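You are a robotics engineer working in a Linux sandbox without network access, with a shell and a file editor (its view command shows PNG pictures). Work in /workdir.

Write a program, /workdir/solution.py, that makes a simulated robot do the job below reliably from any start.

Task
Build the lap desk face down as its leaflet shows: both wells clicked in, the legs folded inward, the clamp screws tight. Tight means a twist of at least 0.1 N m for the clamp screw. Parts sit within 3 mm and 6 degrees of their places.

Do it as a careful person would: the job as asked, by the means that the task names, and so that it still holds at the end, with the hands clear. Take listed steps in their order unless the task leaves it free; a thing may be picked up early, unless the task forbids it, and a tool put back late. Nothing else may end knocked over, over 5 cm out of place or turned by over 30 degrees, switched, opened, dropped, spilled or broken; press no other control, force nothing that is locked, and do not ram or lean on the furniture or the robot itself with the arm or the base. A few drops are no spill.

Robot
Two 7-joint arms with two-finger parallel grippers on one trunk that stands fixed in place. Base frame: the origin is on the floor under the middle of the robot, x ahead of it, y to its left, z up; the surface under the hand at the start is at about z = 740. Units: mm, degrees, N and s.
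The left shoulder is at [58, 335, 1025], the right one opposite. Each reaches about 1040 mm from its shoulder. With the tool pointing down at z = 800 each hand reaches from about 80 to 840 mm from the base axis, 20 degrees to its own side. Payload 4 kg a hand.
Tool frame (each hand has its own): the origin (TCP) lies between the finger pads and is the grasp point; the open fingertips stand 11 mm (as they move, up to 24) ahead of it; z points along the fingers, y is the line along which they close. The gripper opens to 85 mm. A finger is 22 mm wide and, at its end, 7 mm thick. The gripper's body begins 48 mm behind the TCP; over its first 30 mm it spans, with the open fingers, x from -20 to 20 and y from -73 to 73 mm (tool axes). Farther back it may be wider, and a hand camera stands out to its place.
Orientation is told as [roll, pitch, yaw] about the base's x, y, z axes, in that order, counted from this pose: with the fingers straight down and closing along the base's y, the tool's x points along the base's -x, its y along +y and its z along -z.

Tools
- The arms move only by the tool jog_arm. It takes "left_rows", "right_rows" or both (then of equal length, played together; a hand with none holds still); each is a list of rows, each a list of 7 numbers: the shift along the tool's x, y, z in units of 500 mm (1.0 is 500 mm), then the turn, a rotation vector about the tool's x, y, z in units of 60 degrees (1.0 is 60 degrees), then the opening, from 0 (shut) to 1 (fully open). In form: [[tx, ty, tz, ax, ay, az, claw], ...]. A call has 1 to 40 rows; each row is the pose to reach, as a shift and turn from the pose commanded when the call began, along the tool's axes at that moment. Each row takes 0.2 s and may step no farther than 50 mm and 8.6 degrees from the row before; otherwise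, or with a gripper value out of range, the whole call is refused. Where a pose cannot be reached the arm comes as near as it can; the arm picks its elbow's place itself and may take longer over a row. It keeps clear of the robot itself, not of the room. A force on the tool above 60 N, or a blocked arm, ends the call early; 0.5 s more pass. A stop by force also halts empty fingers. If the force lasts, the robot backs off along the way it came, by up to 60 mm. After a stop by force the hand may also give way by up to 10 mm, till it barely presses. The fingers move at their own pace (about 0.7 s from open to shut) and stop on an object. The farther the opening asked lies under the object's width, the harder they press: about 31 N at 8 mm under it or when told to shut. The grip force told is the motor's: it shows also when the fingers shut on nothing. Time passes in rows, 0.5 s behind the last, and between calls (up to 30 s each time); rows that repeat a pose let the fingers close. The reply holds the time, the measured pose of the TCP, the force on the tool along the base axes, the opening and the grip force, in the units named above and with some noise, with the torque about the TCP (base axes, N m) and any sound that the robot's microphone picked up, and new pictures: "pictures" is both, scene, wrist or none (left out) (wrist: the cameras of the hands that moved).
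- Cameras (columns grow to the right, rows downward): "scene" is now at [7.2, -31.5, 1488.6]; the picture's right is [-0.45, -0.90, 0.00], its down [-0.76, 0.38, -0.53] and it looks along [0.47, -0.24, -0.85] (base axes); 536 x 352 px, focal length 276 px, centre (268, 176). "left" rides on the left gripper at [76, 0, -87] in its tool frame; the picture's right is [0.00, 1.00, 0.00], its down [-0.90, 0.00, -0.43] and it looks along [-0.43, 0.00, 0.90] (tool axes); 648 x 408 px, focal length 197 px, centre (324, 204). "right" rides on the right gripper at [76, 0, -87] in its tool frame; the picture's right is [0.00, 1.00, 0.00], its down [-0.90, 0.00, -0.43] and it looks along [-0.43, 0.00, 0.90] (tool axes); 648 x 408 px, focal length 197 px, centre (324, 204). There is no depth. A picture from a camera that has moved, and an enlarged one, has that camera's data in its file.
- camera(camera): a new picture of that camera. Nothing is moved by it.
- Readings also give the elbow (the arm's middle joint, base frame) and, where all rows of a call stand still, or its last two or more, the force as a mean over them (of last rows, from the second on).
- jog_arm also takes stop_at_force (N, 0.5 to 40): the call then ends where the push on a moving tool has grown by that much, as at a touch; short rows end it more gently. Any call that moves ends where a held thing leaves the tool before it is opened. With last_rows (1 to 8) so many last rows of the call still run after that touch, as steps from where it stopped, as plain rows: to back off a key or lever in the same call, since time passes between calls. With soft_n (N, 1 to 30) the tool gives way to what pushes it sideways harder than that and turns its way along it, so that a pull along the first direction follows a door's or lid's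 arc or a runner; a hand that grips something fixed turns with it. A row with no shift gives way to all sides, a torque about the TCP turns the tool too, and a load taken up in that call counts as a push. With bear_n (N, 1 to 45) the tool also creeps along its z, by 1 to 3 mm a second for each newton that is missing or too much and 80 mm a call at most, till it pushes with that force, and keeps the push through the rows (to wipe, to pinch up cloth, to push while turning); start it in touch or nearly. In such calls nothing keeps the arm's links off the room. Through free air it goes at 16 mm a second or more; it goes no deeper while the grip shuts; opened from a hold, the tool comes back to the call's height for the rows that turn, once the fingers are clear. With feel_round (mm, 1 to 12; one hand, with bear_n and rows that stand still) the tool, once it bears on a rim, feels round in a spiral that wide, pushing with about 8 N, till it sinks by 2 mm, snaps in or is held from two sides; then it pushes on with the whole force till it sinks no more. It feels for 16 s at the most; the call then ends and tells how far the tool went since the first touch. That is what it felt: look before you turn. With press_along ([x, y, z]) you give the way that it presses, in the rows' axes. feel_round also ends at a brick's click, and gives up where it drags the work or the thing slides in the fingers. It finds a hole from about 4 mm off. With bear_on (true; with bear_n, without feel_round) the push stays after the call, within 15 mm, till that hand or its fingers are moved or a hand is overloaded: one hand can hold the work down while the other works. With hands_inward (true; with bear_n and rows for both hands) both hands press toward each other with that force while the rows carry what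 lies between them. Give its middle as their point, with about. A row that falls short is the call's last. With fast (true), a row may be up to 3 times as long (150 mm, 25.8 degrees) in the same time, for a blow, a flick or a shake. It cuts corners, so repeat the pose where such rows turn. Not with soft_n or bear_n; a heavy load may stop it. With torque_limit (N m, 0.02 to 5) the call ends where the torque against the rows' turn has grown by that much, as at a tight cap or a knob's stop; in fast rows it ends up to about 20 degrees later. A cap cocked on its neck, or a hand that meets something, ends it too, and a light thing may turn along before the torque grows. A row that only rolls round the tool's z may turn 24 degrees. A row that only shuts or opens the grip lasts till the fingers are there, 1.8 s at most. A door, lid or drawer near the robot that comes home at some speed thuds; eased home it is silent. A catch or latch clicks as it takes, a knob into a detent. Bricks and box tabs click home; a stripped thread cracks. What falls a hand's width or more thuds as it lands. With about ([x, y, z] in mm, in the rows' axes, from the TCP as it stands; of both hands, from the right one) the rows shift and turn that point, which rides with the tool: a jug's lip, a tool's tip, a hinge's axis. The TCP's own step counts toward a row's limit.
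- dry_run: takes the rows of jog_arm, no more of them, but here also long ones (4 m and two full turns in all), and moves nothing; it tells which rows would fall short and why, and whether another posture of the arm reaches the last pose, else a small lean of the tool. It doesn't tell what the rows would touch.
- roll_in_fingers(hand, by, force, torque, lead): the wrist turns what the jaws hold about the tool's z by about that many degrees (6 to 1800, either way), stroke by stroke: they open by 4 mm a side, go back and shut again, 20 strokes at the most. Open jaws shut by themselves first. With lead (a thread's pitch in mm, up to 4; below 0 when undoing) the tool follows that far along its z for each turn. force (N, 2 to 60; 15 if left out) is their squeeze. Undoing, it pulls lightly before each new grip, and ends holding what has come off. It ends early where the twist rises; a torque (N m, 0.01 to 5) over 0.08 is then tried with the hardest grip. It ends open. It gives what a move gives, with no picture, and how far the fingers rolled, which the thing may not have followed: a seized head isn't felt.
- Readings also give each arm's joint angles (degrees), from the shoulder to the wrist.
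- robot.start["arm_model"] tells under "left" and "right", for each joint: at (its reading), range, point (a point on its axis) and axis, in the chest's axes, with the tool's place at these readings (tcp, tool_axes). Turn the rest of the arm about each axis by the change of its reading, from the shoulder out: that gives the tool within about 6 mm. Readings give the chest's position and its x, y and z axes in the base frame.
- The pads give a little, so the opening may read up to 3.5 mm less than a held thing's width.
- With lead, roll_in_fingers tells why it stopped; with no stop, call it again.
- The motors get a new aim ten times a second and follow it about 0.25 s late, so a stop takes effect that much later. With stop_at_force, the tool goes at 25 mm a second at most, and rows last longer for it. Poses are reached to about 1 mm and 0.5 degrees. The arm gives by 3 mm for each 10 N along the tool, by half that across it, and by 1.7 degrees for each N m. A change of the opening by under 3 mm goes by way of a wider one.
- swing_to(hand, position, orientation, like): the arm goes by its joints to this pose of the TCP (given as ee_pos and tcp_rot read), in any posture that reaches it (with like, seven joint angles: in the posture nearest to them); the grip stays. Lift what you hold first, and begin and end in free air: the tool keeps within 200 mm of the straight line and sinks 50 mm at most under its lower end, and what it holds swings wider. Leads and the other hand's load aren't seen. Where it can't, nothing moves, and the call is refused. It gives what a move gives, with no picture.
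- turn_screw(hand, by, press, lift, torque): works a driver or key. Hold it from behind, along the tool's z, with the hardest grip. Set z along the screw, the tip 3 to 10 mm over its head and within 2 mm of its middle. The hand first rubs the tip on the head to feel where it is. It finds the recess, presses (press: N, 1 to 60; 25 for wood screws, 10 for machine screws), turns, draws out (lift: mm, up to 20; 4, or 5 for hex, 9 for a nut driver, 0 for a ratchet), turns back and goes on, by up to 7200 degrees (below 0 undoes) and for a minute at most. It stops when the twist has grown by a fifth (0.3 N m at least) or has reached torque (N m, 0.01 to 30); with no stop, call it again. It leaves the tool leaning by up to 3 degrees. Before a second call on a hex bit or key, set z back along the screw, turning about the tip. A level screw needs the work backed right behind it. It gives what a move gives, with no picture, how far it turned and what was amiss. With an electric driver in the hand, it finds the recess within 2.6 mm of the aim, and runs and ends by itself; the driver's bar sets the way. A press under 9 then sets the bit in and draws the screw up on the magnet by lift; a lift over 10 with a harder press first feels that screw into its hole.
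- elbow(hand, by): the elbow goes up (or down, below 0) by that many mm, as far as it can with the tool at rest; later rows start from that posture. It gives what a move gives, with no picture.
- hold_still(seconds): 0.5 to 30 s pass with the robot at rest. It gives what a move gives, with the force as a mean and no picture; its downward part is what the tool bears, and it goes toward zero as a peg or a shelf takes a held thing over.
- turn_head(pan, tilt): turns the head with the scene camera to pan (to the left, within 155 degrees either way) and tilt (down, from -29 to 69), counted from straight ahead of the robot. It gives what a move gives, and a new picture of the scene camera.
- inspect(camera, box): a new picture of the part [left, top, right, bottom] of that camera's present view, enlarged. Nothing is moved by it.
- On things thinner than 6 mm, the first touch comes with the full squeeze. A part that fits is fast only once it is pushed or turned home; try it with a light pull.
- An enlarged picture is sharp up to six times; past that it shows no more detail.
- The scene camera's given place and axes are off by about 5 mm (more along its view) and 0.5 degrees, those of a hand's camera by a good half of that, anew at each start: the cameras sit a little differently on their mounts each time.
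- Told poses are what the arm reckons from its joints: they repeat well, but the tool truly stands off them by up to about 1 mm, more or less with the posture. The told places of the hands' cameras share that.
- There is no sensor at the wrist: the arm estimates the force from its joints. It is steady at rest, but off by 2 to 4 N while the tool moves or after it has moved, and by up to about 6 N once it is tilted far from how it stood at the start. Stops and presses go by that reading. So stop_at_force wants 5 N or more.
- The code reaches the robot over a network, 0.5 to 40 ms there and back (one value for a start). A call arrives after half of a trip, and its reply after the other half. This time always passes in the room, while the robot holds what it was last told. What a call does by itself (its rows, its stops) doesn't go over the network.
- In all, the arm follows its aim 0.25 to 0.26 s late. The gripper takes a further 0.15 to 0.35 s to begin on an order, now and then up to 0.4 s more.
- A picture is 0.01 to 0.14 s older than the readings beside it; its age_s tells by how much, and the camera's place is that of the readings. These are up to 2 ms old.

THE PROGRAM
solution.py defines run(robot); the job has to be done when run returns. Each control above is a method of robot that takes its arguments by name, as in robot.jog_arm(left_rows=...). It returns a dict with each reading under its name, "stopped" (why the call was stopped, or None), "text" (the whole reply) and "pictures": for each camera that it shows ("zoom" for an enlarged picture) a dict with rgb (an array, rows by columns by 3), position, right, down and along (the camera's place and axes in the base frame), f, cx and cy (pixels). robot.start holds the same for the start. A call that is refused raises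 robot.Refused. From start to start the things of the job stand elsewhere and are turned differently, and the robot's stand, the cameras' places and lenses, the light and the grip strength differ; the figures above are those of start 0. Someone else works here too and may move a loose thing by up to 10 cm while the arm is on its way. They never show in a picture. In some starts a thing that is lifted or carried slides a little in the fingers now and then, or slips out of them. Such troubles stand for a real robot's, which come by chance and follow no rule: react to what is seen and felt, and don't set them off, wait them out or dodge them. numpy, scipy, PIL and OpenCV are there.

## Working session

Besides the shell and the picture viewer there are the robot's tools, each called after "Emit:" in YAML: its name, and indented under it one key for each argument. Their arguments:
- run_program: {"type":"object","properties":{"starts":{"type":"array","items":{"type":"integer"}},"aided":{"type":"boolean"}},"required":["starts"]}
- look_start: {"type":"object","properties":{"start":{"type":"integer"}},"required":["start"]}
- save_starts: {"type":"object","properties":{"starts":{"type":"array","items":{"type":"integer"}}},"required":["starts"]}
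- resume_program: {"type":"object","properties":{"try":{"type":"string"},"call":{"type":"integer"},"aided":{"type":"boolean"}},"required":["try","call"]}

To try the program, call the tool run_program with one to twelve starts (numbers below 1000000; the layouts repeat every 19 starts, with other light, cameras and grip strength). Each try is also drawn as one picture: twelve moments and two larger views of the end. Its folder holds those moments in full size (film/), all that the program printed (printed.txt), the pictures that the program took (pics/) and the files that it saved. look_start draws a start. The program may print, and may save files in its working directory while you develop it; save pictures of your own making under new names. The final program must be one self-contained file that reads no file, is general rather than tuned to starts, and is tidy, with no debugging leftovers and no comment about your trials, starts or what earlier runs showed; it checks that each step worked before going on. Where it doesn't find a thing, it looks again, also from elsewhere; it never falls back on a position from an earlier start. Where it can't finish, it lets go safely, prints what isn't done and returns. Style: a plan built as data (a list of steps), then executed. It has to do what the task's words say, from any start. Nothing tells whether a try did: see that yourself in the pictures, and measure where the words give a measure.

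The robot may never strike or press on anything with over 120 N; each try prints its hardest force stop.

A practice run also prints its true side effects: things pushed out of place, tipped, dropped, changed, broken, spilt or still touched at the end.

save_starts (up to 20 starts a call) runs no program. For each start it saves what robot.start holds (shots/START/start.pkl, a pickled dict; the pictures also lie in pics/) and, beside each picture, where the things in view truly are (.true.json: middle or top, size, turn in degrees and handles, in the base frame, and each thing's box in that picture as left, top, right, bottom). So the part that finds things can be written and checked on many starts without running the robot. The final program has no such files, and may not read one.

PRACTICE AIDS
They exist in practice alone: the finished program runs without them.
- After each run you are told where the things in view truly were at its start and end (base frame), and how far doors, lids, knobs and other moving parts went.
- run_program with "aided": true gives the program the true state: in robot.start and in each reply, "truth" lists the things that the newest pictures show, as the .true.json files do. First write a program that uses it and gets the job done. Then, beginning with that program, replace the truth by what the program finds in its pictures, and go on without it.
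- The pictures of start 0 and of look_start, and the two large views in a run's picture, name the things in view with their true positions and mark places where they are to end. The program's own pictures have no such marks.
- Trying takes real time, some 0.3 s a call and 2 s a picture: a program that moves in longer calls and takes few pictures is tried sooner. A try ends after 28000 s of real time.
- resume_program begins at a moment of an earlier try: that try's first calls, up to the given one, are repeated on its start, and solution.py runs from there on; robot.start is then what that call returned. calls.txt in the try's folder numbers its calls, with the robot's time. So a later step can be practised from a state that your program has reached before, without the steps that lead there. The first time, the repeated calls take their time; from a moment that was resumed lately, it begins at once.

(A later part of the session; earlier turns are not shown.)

View /workdir/v/m.png

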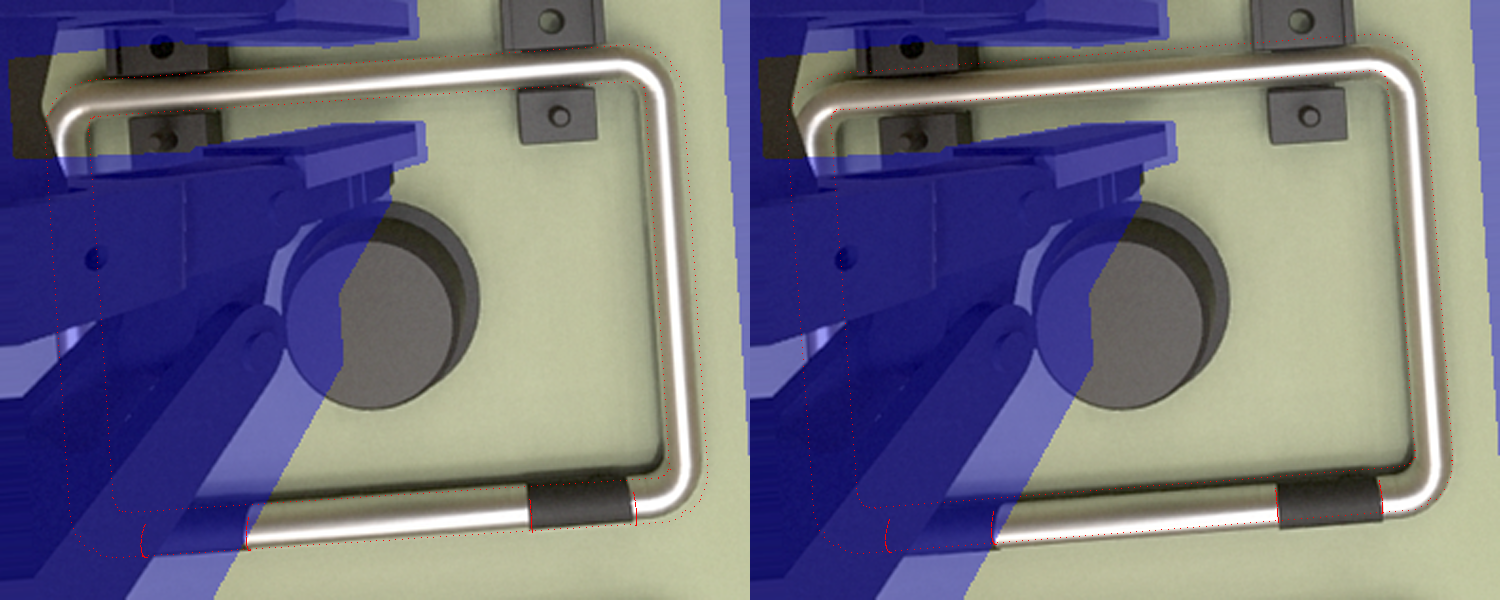

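```bash
cd /workdir && ls && wc -l src/* && cat mk.sh
```

```text
__pycache__
dev
e1.py
e2.py
e3.py
e4.py
e5.py
e6.py
e7.py
ed.py
ev.sh
lg.sh
lib.py
mk.sh
mont.py
pics
runs
shots
solution.py
src
st.py
st2.py
st3.py
st4.py
start0
t.py
t10.py
t11.py
t12.py
t2.py
t3.py
t4.py
t5.py
t6.py
t7.py
t8.py
t9.py
v
  104 src/a_geom.py
  101 src/b_parts.py
  258 src/c_vision.py
  175 src/d_arm.py
  150 src/e_survey.py
   91 src/f_plan.py
  440 src/g_steps.py
   43 src/h_run.py
   95 src/z_debug.py
 1457 total
#!/bin/sh
# ./mk.sh -> with debug; ./mk.sh final -> without
cd /workdir; cat src/[a-y]_*.py > solution.py
[ "$1" = final ] || cat src/z_debug.py $1 >> solution.py
python3 -m py_compile solution.py && wc -l solution.py
```

```bash
cd /workdir && cat src/a_geom.py src/b_parts.py
```

```text
"""Builds the lap desk face down: wells, legs, clamps, screws.

The head camera finds the parts. The hand cameras, calibrated on the board, measure each
part before it is gripped, again in the fingers, and once more in its place.
Units are mm, degrees and N. A pose is a 4 x 4 matrix.
"""
import itertools
from contextlib import suppress
from dataclasses import dataclass, field
from functools import cache, cached_property, partial
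from operator import itemgetter

import cv2
import numpy as np
from scipy import ndimage, optimize
from scipy.spatial.transform import Rotation

TABLE = 740.0
WORK_AREA = np.array([[190.0, -570.0], [880.0, 430.0]])


class Trouble(Exception):
    """A step did not go as planned."""


# ------------------------------------------------------------------------------- geometry

def pose(x=0.0, y=0.0, z=0.0, yaw=0.0, pitch=0.0, roll=0.0):
    angles = np.radians([yaw, pitch, roll])
    (cy, cp, cr), (sy, sp, sr) = np.cos(angles), np.sin(angles)
    return np.array([[cy * cp, cy * sp * sr - sy * cr, cy * sp * cr + sy * sr, x],
                     [sy * cp, sy * sp * sr + cy * cr, sy * sp * cr - cy * sr, y],
                     [-sp, cp * sr, cp * cr, z], [0, 0, 0, 1]])


def heading(T):
    """A pose's turn about the vertical, told by its y axis."""
    return np.degrees(np.arctan2(-T[0, 1], T[1, 1]))


def shifted(T, x=0.0, y=0.0, z=0.0):
    T = T.copy()
    T[:3, 3] += x, y, z
    return T


def about(pivot, change, T):
    """Pose T after a change that is given in the pivot's frame."""
    return pivot @ change @ inv(pivot) @ T


def apply(T, points):
    return np.asarray(points, float) @ T[:3, :3].T + T[:3, 3]


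def wrap(angle, period=360.0):
    return (angle + period / 2) % period - period / 2


def turn_between(A, B):
    """The rotation vector from pose A to pose B, in A's axes."""
    return Rotation.from_matrix(A[:3, :3].T @ B[:3, :3]).as_rotvec(degrees=True)


def apart(A, B):
    """The distance and the angle between two poses."""
    return norm(A[:3, 3] - B[:3, 3]), norm(turn_between(A, B))


def between(A, B, share):
    """The pose that lies a share of the way from A to B."""
    T = pose(*apply(inv(A), B[:3, 3]) * share)
    T[:3, :3] = Rotation.from_rotvec(turn_between(A, B) * share, degrees=True).as_matrix()
    return A @ T


def prism(a, b, r, *levels, x=0.0, y=0.0):
    """A rectangle of half sides a, b and corner radius r round (x, y), at each level."""
    arc = np.linspace(0, np.pi / 2, 1 if r == 0 else int(3 + 2 * r ** 0.5))
    return np.array([(x + sx * (a - r) + r * np.cos(t), y + sy * (b - r) + r * np.sin(t), z)
                     for k, (sx, sy) in enumerate([(1, 1), (-1, 1), (-1, -1), (1, -1)])
                     for t in arc + k * np.pi / 2 for z in levels])


def lathe(*rings, x=0.0, y=0.0):
    """An upright round body, given as (radius, level) pairs."""
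    return np.vstack([prism(r, r, r, z, x=x, y=y) for r, z in rings])


def rod(start, end, r, z):
    """A level round bar."""
    dx, dy = np.subtract(end, start)
    along = pose(*start, z, yaw=np.degrees(np.arctan2(dy, dx)), pitch=90)
    return apply(along, lathe((r, 0), (r, np.hypot(dx, dy))))


def disc(radius):
    return cv2.getStructuringElement(cv2.MORPH_ELLIPSE, (2 * int(radius) + 1,) * 2)


norm, inv, first = np.linalg.norm, np.linalg.inv, itemgetter(0)
DOWN = pose(pitch=180)


# ---------------------------------------------------------------------------------- parts

@dataclass(eq=False)
class Kind:
    """A sort of part. Its frame has the origin under its middle, as it stands in the desk."""
    name: str
    solids: list                                # convex bodies that make up its outline
    tone: str                                   # how it stands out from the table
    period: int                                 # it looks the same after this turn (0: any)
    count: int = 1
    marks: list = field(default_factory=list)   # bodies or curves that are seen within it
    fine: list = field(default_factory=list)    # curves that are seen only from close by
    least: float = 0.45                         # the share of it that a close look has to find

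    def __post_init__(self):
        self.points = np.vstack(self.solids)
        self.height = self.points[:, 2].max()
        self.radius = norm(self.points[:, :2], axis=1).max()
        self.outlines = [self.solids] + self.marks
        self.part, self.tumble, self.ways = self, np.eye(4), [self]

    def fallen(self, tumble, fine):
        """The same part as it lies after tipping over; `tumble` is its pose in the new frame."""
        way = Kind(self.name, [apply(tumble, solid) for solid in self.solids], self.tone, 360,
                   fine=[apply(tumble, curve) for curve in fine], least=0.38)
        way.part, way.tumble = self, tumble
        self.ways.append(way)
        return way

    def middle(self, T):
        return apply(T, (0, 0, self.height / 2))

    def patch(self, margin):
        """Points just over the ground that the part covers, and a margin round it."""
        (x, y, _), (u, v, _) = self.points.min(axis=0) - margin, self.points.max(axis=0) + margin
        return np.mgrid[x:u:7, y:v:7, 1:2].reshape(3, -1).T

    def alike(self, T):
        """All poses in which the part looks as it does at T."""
        return [T @ pose(yaw=yaw) for yaw in range(0, 360, self.period or 15)]


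@dataclass(eq=False)
class Thing:
    kind: Kind
    T: np.ndarray
    sureness: float = 1.0


def bearing(end, side):
    """The pair of blocks, with peg and cheeks, that takes a leg's hinge bar."""
    y = 52 * side
    return [prism(7.13, 10.43, 0, 12, 21.9, x=127.3 * end, y=y),
            lathe((3, 21.9), (3, 29.5), x=127.4 * end, y=y),
            prism(7.7, 13.47, 0, 12, 21.9, x=153.4 * end, y=y),
            *(prism(7.7, 1.43, 0, 12, 25.15, x=153.4 * end, y=y + d) for d in (-12.04, 12.04))]


def leg_bars():
    bend = np.radians([0, 30, 60, 90])
    path = [(sx * 52 + 8 * np.cos(t), sy * 74 + 8 * np.sin(t))
            for k, (sx, sy) in enumerate([(1, 1), (-1, 1), (-1, -1), (1, -1)])
            for t in bend + k * np.pi / 2]
    return [rod(a, b, 5, 5) for a, b in zip(path, path[1:] + path[:1])]


def ridge(radius, level, spread, count):
    """The stretch of a ring round a screw that is on top when the screw lies."""
    return np.array([(-radius * np.cos(t), radius * np.sin(t), level)
                     for t in np.linspace(-spread, spread, count)])


CORNERS = list(itertools.product((1, -1), repeat=2))
RUBBER_FEET = [rod((60, 38 * side), (60, 66 * side), 5.4, 5) for side in (1, -1)]
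FOOT_ENDS = [np.array([(60 + 5.3 * np.sin(t), y, 5 + 5.3 * np.cos(t))
                       for t in np.linspace(-1, 1, 40)]) for y in (-66, -38, 38, 66)]
SCREW_RIDGES = [ridge(2.8, z + 0.5, 0.7, 6) for z in range(1, 15)]
SCREW_RIDGES += [ridge(5.35, z, 1.2, 20) for z in (16.1, 19.3)]
BOARD_RIM = prism(170, 110, 20, 0, 12)
BOARD_HOLES = [lathe((24.35, 12), x=77.4), prism(12.3, 42.2, 6.3, 12, x=-78)]

BOARD = Kind("board", [prism(166.2, 106.3, 18, 12)], "green", 360,
             marks=[BOARD_HOLES] + [bearing(*corner) for corner in CORNERS])
PEN_WELL = Kind("pen well", [lathe((21.8, 0), (23.1, 1.5), (23.1, 9)),
                             lathe((28, 8.8), (28, 10.8)),
                             lathe((23, 10), (23, 25), (21.5, 26.5))], "grey", 0, least=0.65)
CRAYON_WELL = Kind("crayon well", [prism(12, 42, 6, 1, 9.5), prism(16, 46, 10, 9.2, 10.4),
                                   np.vstack([prism(11.6, 41.5, 5.6, 10),
                                              prism(10.6, 40.5, 4.7, 23.7)])],
                   "pink", 180, least=0.65)
LEG = Kind("leg", leg_bars(), "busy", 360, 2, FOOT_ENDS)
CLAMP = Kind("clamp", [prism(19.9, 9.88, 0, 0, 8.6)], "grey", 180, 4,
             [[lathe((3.52, 8.6), x=x) for x in (-12.55, 12.55)]])
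SCREW = Kind("screw", [lathe((2.1, 0), (2.9, 0.8), (2.9, 16.1)),
                       lathe((5.35, 16.1), (5.35, 19.3), (4.35, 20.65))], "busy", 0, 4,
             [[lathe((4.35, 20.65))], [lathe((2.87, 20.65))]])
LYING_SCREW = SCREW.fallen(pose(-10, 0, 2.6, pitch=80.5), SCREW_RIDGES)
SCREW_HEAD = Kind("screw head", SCREW.solids[1:], "busy", 0, 4, SCREW.marks)
PARTS = LEG, CRAYON_WELL, PEN_WELL, CLAMP, SCREW
```

```bash
cd /workdir && cat src/c_vision.py src/d_arm.py
```

```text
# --------------------------------------------------------------------------------- vision

def camera_pose(picture):
    T = pose(*picture["position"])
    axes = np.transpose([picture["right"], picture["down"], picture["along"]])
    T[:3, :3] = Rotation.from_matrix(axes).as_matrix()
    return T


def projection(lens, camera):
    f, u, v = lens["f"], lens["cx"] - 0.5, lens["cy"] - 0.5
    return [[f, 0, u], [0, f, v], [0, 0, 1]] @ inv(camera)[:3]


def project(lens, camera, points):
    q = apply(projection(lens, camera), points)
    return q[:, :2] / np.maximum(q[:, 2:], 1)


class View:
    """Pictures redrawn as seen straight down from their camera's place, `scale` px to a mm."""

    def __init__(self, pictures, camera, low, high, level, scale):
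        self.camera, self.eye = camera, camera[:3, 3]
        self.low, self.level, self.scale = np.asarray(low, float), level, scale
        columns, rows = ((high - self.low) * scale).astype(int)
        to_table = np.array([[1 / scale, 0, low[0]], [0, 1 / scale, low[1]], [0, 0, level],
                             [0, 0, 1]])
        self.rgb = np.zeros((rows, columns, 3), np.float32)
        weight = np.zeros((rows, columns), np.float32)
        for picture in pictures:
            warp = partial(cv2.warpPerspective, M=projection(picture, camera) @ to_table,
                           dsize=(columns, rows), flags=cv2.INTER_CUBIC | cv2.WARP_INVERSE_MAP,
                           borderMode=cv2.BORDER_REPLICATE)
            ramps = [np.minimum(np.arange(n), np.arange(n)[::-1]) for n in picture["rgb"].shape[:2]]
            inset = warp(np.float32(np.minimum.outer(*ramps))).clip(1e-3, 30)
            self.rgb += inset[..., None] * warp(np.float32(picture["rgb"])).clip(0, 255)
            weight += inset
        self.rgb /= weight[..., None]
        self.seen = np.uint8(weight > 2)

    def px(self, points):
        spread = (self.eye[2] - self.level) / np.maximum(self.eye[2] - points[..., 2:], 5)
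        return (self.eye[:2] + (points[..., :2] - self.eye[:2]) * spread - self.low) * self.scale

    def point(self, uv, z):
        ray = np.asarray(uv) / self.scale + self.low - self.eye[:2]
        xy = self.eye[:2] + ray * (self.eye[2] - z) / (self.eye[2] - self.level)
        return np.concatenate([xy, np.full_like(xy[..., :1], z)], axis=-1)

    def cover(self, solids, T, margin=0.0):
        """The pixels that solids at pose T take up."""
        mask = np.zeros_like(self.seen)
        for solid in solids:
            fill(mask, self.px(apply(T, solid)))
        return cv2.dilate(mask, disc(margin * self.scale)) > 0

    def hide(self, solids, T, margin):
        self.seen[self.cover(solids, T, margin)] = 0

    @cached_property
    def tones(self):
        """From 0 to 1, how far each pixel has a certain look, with the table as the norm."""
        seen = self.seen > 0
        red, green, blue = np.moveaxis(np.log(cv2.GaussianBlur(self.rgb, (0, 0), 1) + 8), 2, 0)
        warm, cool = (c - green - np.median((c - green)[seen]) for c in (red, blue))
        shade = np.percentile(red[seen], 60) - red
        slope = norm(np.gradient(red + green + blue), axis=0) * self.scale / 3
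        plain = np.minimum((cool - 0.15) / 0.1, (-warm - 0.03) / 0.05)
        tones = dict(dark=(shade - 0.5) / 0.4,
                     grey=np.minimum(np.maximum(plain, (shade - 0.9) / 0.2), (shade - 0.15) / 0.1),
                     white=np.minimum(plain, (0.25 - shade) / 0.1),
                     pink=(warm - 0.3) / 0.2,
                     green=np.minimum((-warm - 0.12) / 0.08, (0.26 - cool) / 0.1) * (shade < 0.35),
                     wood=(0.2 - np.hypot(warm, cool)) / 0.1,
                     busy=(slope - 1.5 * np.median(slope[seen]) - 0.005) / 0.03)
        return {name: np.float32(tone.clip(0, 1)) for name, tone in tones.items()}

    @cached_property
    def edges(self):
        """Each pixel's edge as a complex number: its strength, and twice its direction."""
        doubled = np.zeros(self.seen.shape, np.complex64)
        for colour in cv2.split(self.rgb):
            down, right = np.gradient(np.log(cv2.GaussianBlur(colour, (0, 0), 1) + 20))
            doubled += (right + 1j * down) ** 2 / 3
        return doubled / (abs(doubled) + 1e-4) ** 0.8


def fill(mask, uv, value=1):
    hull = cv2.convexHull(np.float32(uv.clip(-2e4, 2e4)))
    cv2.fillConvexPoly(mask, np.int32(hull * 16), float(value), shift=4)


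def silhouette(view, solids, T):
    """The points on a curve, or on the joint outline of solids, and their normals in the view."""
    if isinstance(solids, np.ndarray):
        tangent = np.gradient(view.px(apply(T, solids)), axis=0)
        return solids, tangent[:, ::-1] * [1, -1] / norm(tangent, axis=1, keepdims=True)
    hulls = []
    for solid in solids:
        uv = view.px(apply(T, solid))
        order = cv2.convexHull(np.float32(uv), returnPoints=False)[:, 0]
        side = np.roll(uv[order], -1, axis=0) - uv[order]
        length = norm(side, axis=1)
        order, side, length = (a[length > 1e-2] for a in (order, side, length))
        hulls.append((solid[order], uv[order], side[:, ::-1] * [1, -1] / length[:, None], length))
    points, normals = [], []
    for corners, uv, normal, length in hulls:
        run = np.r_[0, np.cumsum(length)]
        at = np.interp(np.arange(1, run[-1], 3), run, np.arange(len(run)))
        k = at.astype(int)
        spots = corners[k] + (np.roll(corners, -1, axis=0) - corners)[k] * (at - k)[:, None]
        outside = view.px(apply(T, spots)) + normal[k]
        free = np.ones(len(k), bool)
        for _, other, out, _ in hulls:
            if other is not uv:
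                free &= (outside @ out.T - (other * out).sum(axis=1)).max(axis=1) > 0
        points.append(spots[free])
        normals.append(normal[k][free])
    return np.vstack(points), np.vstack(normals)


def sample(image, uv):
    return cv2.remap(image, np.float32(uv), None, cv2.INTER_LINEAR)


def visible_outline(view, outlines, T, open_to_view):
    """The outlines' points that can be seen, with their normals and pixels."""
    points, normals = map(np.vstack, zip(*(silhouette(view, s, T) for s in outlines)))
    uv = view.px(apply(T, points))
    beside = uv[:, None] + normals[:, None] * np.array([[-2], [2]])
    shown = sample(open_to_view, beside).min(axis=1) > 0
    return points[shown], normals[shown], uv[shown]


def slide(view, outlines, T, span, open_to_view, rail):
    """Shifts the outlines by up to `span` to where they meet most edges: (merit, pose).

    With a rail, they are shifted only along its x axis.
    """
    points, normals, uv = visible_outline(view, outlines, T, open_to_view)
    if not len(points):
        return 0.0, T
    far, uv = int(span * view.scale), np.round(uv).astype(int)
    (u, v), (width, height) = uv.min(axis=0), np.ptp(uv, axis=0) + 1
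    wanted = np.zeros((height, width), np.complex64)
    wanted[uv[:, 1] - v, uv[:, 0] - u] = (normals @ [1, 1j]) ** 2
    window = np.ix_(np.arange(v - far, v + height + far).clip(0, len(view.seen) - 1),
                    np.arange(u - far, u + width + far).clip(0, len(view.seen.T) - 1))
    edges = view.edges[window] * open_to_view[window]
    merit = cv2.matchTemplate(*(np.dstack([z.real, z.imag]) for z in (edges, wanted)), cv2.TM_CCORR)
    if rail is not None:
        aside = (np.dstack(np.indices(merit.shape)[::-1]) - far) @ rail[:2, 1]
        merit[abs(aside) > 1.2 * view.scale] = 0
    _, best, _, at = cv2.minMaxLoc(merit)
    middle = apply(T, points.mean(axis=0))
    there = view.point(view.px(middle) + at - far, middle[2])
    return best / len(points), shifted(T, *(there - middle))


def find_edges(view, outlines, T, reach, open_to_view):
    """For each visible outline point: the point, its normal, the nearby edge and its clarity."""
    points, normals, uv = visible_outline(view, outlines, T, open_to_view)
    if not len(points):
        return points, normals, uv, np.zeros(0)
    steps = np.arange(-reach - 3, reach + 3.1, 0.5)
    line = uv[:, None] + normals[:, None] * steps[:, None]
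    along = (normals[:, ::-1] * [1, -1])[:, None]
    profile = sum(sample(view.rgb, line + k * along) for k in (-1.5, -0.5, 0.5, 1.5)) / 4
    slope = 2 * norm(ndimage.gaussian_filter1d(profile, 1.6, axis=1, order=1), axis=2)
    peak = (slope >= np.roll(slope, 1, 1)) & (slope >= np.roll(slope, -1, 1))
    peak &= (abs(steps) <= reach) & (sample(open_to_view, line) > 0)
    merit = peak * np.sqrt(slope) * np.exp(-(steps / reach) ** 2)
    row, k = np.arange(len(uv)), merit.argmax(axis=1)
    a, b, c = (slope[row, k + d] for d in (-1, 0, 1))
    offset = steps[k] + 0.25 * (a - c) / np.minimum(a - 2 * b + c, -1e-6) * peak[row, k]
    clarity = ((b - 2) / (2 + 0.06 * profile[row, k].mean(axis=1))).clip(0, 1) * peak[row, k]
    return points, normals, uv + normals * offset[:, None], clarity


def unhidden(view, hidden):
    mask = np.pad(view.seen[1:-1, 1:-1], 1)
    for thing in hidden:
        mask[view.cover(thing.kind.solids, thing.T, 1.2)] = 0
    return mask


def fit(views, masks, outlines, place, spread, reaches=(7, 5, 4, 3, 2.5, 2)):
    """Lays the outlines at place(x, view) onto the views' edges.

    `spread` is how far each number of x is expected to be from 0. Gives x and the share of
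    the outline that was found.
    """
    spread = np.asarray(spread, float)
    free = np.flatnonzero(spread)
    x = np.zeros(len(spread))

    def misses(x):
        return np.concatenate([((v.px(apply(place(x, v), points)) - uv) * normals).sum(axis=1)
                               for v, (points, normals, uv, _) in zip(views, edges)])

    for reach in reaches:
        edges = [find_edges(v, outlines, place(x, v), reach, m) for v, m in zip(views, masks)]
        clarity = np.concatenate([e[3] for e in edges])
        if clarity.sum() < 6:
            return x, 0.0
        miss = misses(x)
        J = np.transpose([(misses(x + 0.01 * np.eye(len(x))[i]) - miss) / 0.01 for i in free])
        step = np.zeros(len(free))
        for _ in range(6):
            weight = clarity / (reach ** 2 + 9 * (miss + J @ step) ** 2)
            step = -np.linalg.solve((J.T * weight) @ J + np.diag(spread[free] ** -2),
                                    (J.T * weight) @ miss + x[free] / spread[free] ** 2)
        x[free] += step
    return x, float(np.mean(clarity * (abs(misses(x)) < 1.2)))


def refine(views, kind, guesses, span, spread, hand=None, hidden=()):
    """A part's pose within `span` of one of the guesses, and the share of it that was found.

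    `spread` holds x, y, z, yaw, pitch, roll in the base's axes, or those of a hand that holds it.
    """
    masks = [unhidden(view, hidden) for view in views]
    outlines = kind.outlines + (kind.fine if views[0].scale > 3 and hand is None else [])
    _, T = max((slide(views[0], outlines, T, span, masks[0], hand) for T in guesses), key=first)
    pivot = np.eye(4) if hand is None else hand.copy()
    pivot[:3, 3] = kind.middle(T)
    x, score = fit(views, masks, outlines, lambda x, _: about(pivot, pose(*x), T), spread)
    return about(pivot, pose(*x), T), score


def clearer(expected, rival):
    """Of two fits the expected one, unless its rival is clearly better."""
    return rival if rival[1] > expected[1] + 0.1 else expected


def calibrate(views, board, board_spread, hidden):
    """The board's pose, the camera's offset from its told place, and the share found."""
    def place(x, view):
        return view.camera @ inv(view.camera @ pose(*x[:6])) @ board @ pose(*x[6:])

    def misses(x):
        return np.r_[np.ravel([apply(place(x, view) - T, BOARD.points[::6])
                               for view, T in zip(views, apparent)]), x / spread]

    spread = np.array((4, 4, 5, 0.4, 0.4, 0.4) + board_spread)
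    apparent = []
    for view in views:
        guesses = [board @ pose(z=z * (view.eye[2] - TABLE), yaw=yaw)
                   for z in (-0.02, -0.01, 0, 0.01, 0.02) for yaw in (-1, 0, 1)]
        apparent.append(refine([view], BOARD, guesses, 35, (5, 5, 8, 2, 0.4, 0.4),
                               hidden=hidden)[0])
    rough = optimize.least_squares(misses, np.zeros(len(spread))).x
    x, score = fit(views, [unhidden(view, hidden) for view in views], BOARD.outlines,
                   lambda x, view: place(rough + x, view), spread, (3, 2, 1.5))
    return board @ pose(*(rough + x)[6:]), pose(*(rough + x)[:6]), score


# ----------------------------------------------------------------------------------- arms

def fingertips(gap):
    """How far the fingertips stand ahead of the TCP."""
    return np.interp(gap, (0, 11, 24, 40, 50, 68, 85), (23.7, 24.2, 23.6, 22.2, 20.4, 16.4, 10.7))


def fingers(gap):
    """The fingers and their linkage, as solids in the tool frame."""
    tip, face = fingertips(gap), gap / 2
    pad = [(11.2, face, face + 7.5, z) for z in (tip, tip - 38)]
    back = [(7.5, face + 7, face + 14.5, tip - 9), (13.5, face + 7, face + 26, tip - 38)]
    link = [(15, face + 1, face + 28, tip - 36), (20, face + 1, face + 30, tip - 42),
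            (20, 3, 75, -78)]
    return [np.array([(sx * x, side * y, z) for x, inner, outer, z in sections
                      for sx in (1, -1) for y in (inner, outer)])
            for sections in (pad, back, link) for side in (1, -1)] + [prism(38, 38, 30, -68, -80)]


@cache
def hand_points(gap):
    """Points on the outside of the hand and wrist, in the tool frame."""
    tip, face = fingertips(gap), gap / 2
    ridges = [(11, face, tip), (11, face + 4, tip), (11, face + 7.5, tip),
              (8, face + 15, tip - 8), (11, face + 20, tip - 22), (14, face + 26, tip - 36),
              (20, 73, -50)] + [(11, face + 4, tip - back) for back in (8, 16, 24)]
    return np.vstack([[(x * half, side * y, z) for half, y, z in ridges
                       for x in np.linspace(-1, 1, 5) for side in (1, -1)],
                      prism(28, 28, 0, -72, -130, x=85), lathe((47, -75), (47, -300))[::5]])


def enlarge(robot, camera, picture, low, high):
    """A new picture of the pixels from low to high of a camera's whole picture."""
    full = np.array(picture["rgb"].shape[1::-1])
    size = full * np.clip(((high - low) / full).max(), 1 / 6, 1)
    corner = np.clip((low + high - size) / 2, 0, full - size)
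    box = np.r_[corner, corner + size].astype(int).tolist()
    return robot.inspect(camera=camera, box=box)["pictures"]["zoom"]


@dataclass
class Load:
    """A part in the fingers."""
    kind: Kind
    T: np.ndarray       # its pose in the tool frame
    width: float
    origin: np.ndarray  # where it was taken from


class Arm:
    """One arm with its gripper and its camera."""

    def __init__(self, robot, name):
        self.robot, self.name, self.side = robot, name, 1 if name == "left" else -1
        model = robot.start["arm_model"][name]
        chain = np.array([*model["point"][1:6:2], model["tcp"]])
        self.upper, self.fore, self.hand = norm(np.diff(chain, axis=0), axis=1)
        self.shoulder = chain[0] + robot.start["chest position"]
        self.signs = np.array([-self.side, 1, self.side, 1, self.side, 1, self.side])
        self.home = pose(480, 365 * self.side, TABLE + 440, yaw=-90) @ DOWN
        self.load, self.calibrated, self.clicked = None, False, False
        self.read(robot.start)
        self.opening = min(self.gap, 85)
        self.lens = robot.camera(camera=name)["pictures"][name]
        self.mount = inv(self.T) @ camera_pose(self.lens)

    def read(self, reply, aim=None):
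        """Takes in a reply's readings and notices when the load is gone.

        Rows count from the pose last commanded, so that is kept as long as the arm follows it.
        """
        self.reply = reply
        self.T = pose(*self.reading("ee_pos"), *self.reading("tcp_rot")[::-1]) @ DOWN
        self.gap = self.reading("finger_gap")
        self.stopped = reply.get("stopped") or ""
        self.clicked |= "snap" in reply.get("text", "")
        follows = aim is not None and not self.stopped and max(apart(aim, self.T)) < 2.5
        self.aim = aim if follows else self.T
        if self.load and ("left the tool" in self.stopped or self.gap < self.load.width - 3):
            lost, self.load = self.load, None
            raise Trouble(f"the {lost.kind.name} slipped out of the fingers")

    def reading(self, name):
        return self.reply[f"{self.name}_{name}"]

    def posture(self, T):
        """The joint angles that come nearest to T with the elbow on top."""
        wrist = apply(T, (0, 0, -self.hand)) - self.shoulder
        bend = (wrist @ wrist - self.upper ** 2 - self.fore ** 2) / (2 * self.upper * self.fore)
        pan, elbow = np.arctan2(wrist[1], wrist[0]), np.arccos(bend.clip(-1, 1))
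        lift = np.arccos(wrist[2] / norm(wrist)) - np.arctan2(self.fore * np.sin(elbow),
                                                              self.upper + self.fore * bend)
        W = pose(yaw=np.degrees(pan), pitch=np.degrees(lift + elbow)).T @ T
        return np.degrees([pan, lift, 0, elbow, np.arctan2(W[1, 2], W[0, 2]),
                           np.arccos(W[2, 2].clip(-1, 1)), np.arctan2(-W[2, 1], W[2, 0])])

    def strain(self, T):
        """How awkward a pose is: 0 when it is easy, infinite when it is out of reach."""
        q = self.posture(T)
        if not (16 < q[3] < 143 and abs(q[4]) < 100 and 15 < q[5] < 113 and abs(q[6]) < 163):
            return np.inf
        return max(0, 36 - q[3], q[3] - 138, abs(q[6]) - 150) / 5

    def jog(self, offsets, **options):
        """Plays poses that are given in the present tool frame."""
        rows = [[*(T[:3, 3] / 500), *(turn_between(np.eye(4), T) / 60), self.opening / 85]
                for T in offsets]
        reply = self.robot.jog_arm(**{f"{self.name}_rows": np.array(rows).tolist()}, **options)
        self.read(reply, None if "bear_n" in options else self.aim @ offsets[-1])

    def line(self, goal, step, rest=0, **options):
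        """Goes straight toward a pose, `step` mm a row, and stays for `rest` more rows."""
        distance, angle = apart(self.aim, goal)
        count = int(np.clip(max(distance / step, angle / 7) + 1, 1, 40 - rest))
        shares = np.r_[np.arange(1, count + 1) / count, [1] * rest]
        self.jog([inv(self.aim) @ between(self.aim, goal, share) for share in shares], **options)

    def expect(self, goal):
        distance, angle = apart(self.T, goal)
        if self.stopped or distance > 12 or angle > 5:
            raise Trouble(f"the {self.name} hand did not get there: {self.stopped or 'too far'}")

    def move(self, goal):
        """Goes straight to a pose through free air; short swings keep the elbow on top."""
        count = int(apart(self.aim, goal)[1] / 13)
        for T in [between(self.aim, goal, k / count) for k in range(1, count + 1)]:
            if self.strain(T) < np.inf:
                self.swing(T)
        self.line(goal, 25, rest=2)
        self.expect(goal)

    def feel(self, goal, step, force=7):
        """Goes toward a pose; tells whether it touched something on the way."""
        self.line(goal, step, stop_at_force=force)
        return bool(self.stopped)

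    def swing(self, goal):
        angles = Rotation.from_matrix((goal @ DOWN)[:3, :3]).as_euler("xyz", degrees=True)
        self.read(self.robot.swing_to(hand=self.name, position=goal[:3, 3].tolist(),
                                      orientation=angles.tolist(),
                                      like=(self.signs * self.posture(goal)).tolist()), goal)
        self.expect(goal)

    def roll(self, angle, step=23, **options):
        """Turns the hand about its own axis; above 0 is the way that tightens."""
        turns = np.linspace(0, angle, int(abs(angle) / step) + 2)[1:]
        self.jog([pose(yaw=turn) for turn in turns], **options)

    def open_to(self, gap):
        if abs(gap - self.opening) > 0.5:
            self.opening = gap
            self.jog([np.eye(4)] * 2)

    def view(self, picture, points, margin, scale=None):
        """The surroundings of some points in a picture of this hand, without its fingers."""
        camera = self.T @ self.mount
        eye, middle = camera[:3, 3], points.mean(axis=0)
        flat = (eye + (points - eye) * (middle[2] - eye[2]) / (points[:, 2:] - eye[2]))[:, :2]
        view = View([picture], camera, flat.min(axis=0) - margin, flat.max(axis=0) + margin,
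                    middle[2], scale or 0.9 * picture["f"] / norm(middle - eye))
        view.hide(fingers(self.gap), self.T, 0.8 if self.calibrated else 12)
        return view

    def look_around(self, spot, radius, scale):
        picture = self.robot.camera(camera=self.name)["pictures"][self.name]
        return self.view(picture, np.array([spot]), radius, scale)

    def look_at(self, points, margin):
        """An enlarged view of some points."""
        around = (points[:, None] + prism(margin, margin, margin, 0)[::3]).reshape(-1, 3)
        uv = project(self.lens, self.T @ self.mount, around)
        picture = enlarge(self.robot, self.name, self.lens, uv.min(axis=0), uv.max(axis=0))
        return self.view(picture, points, margin)
```

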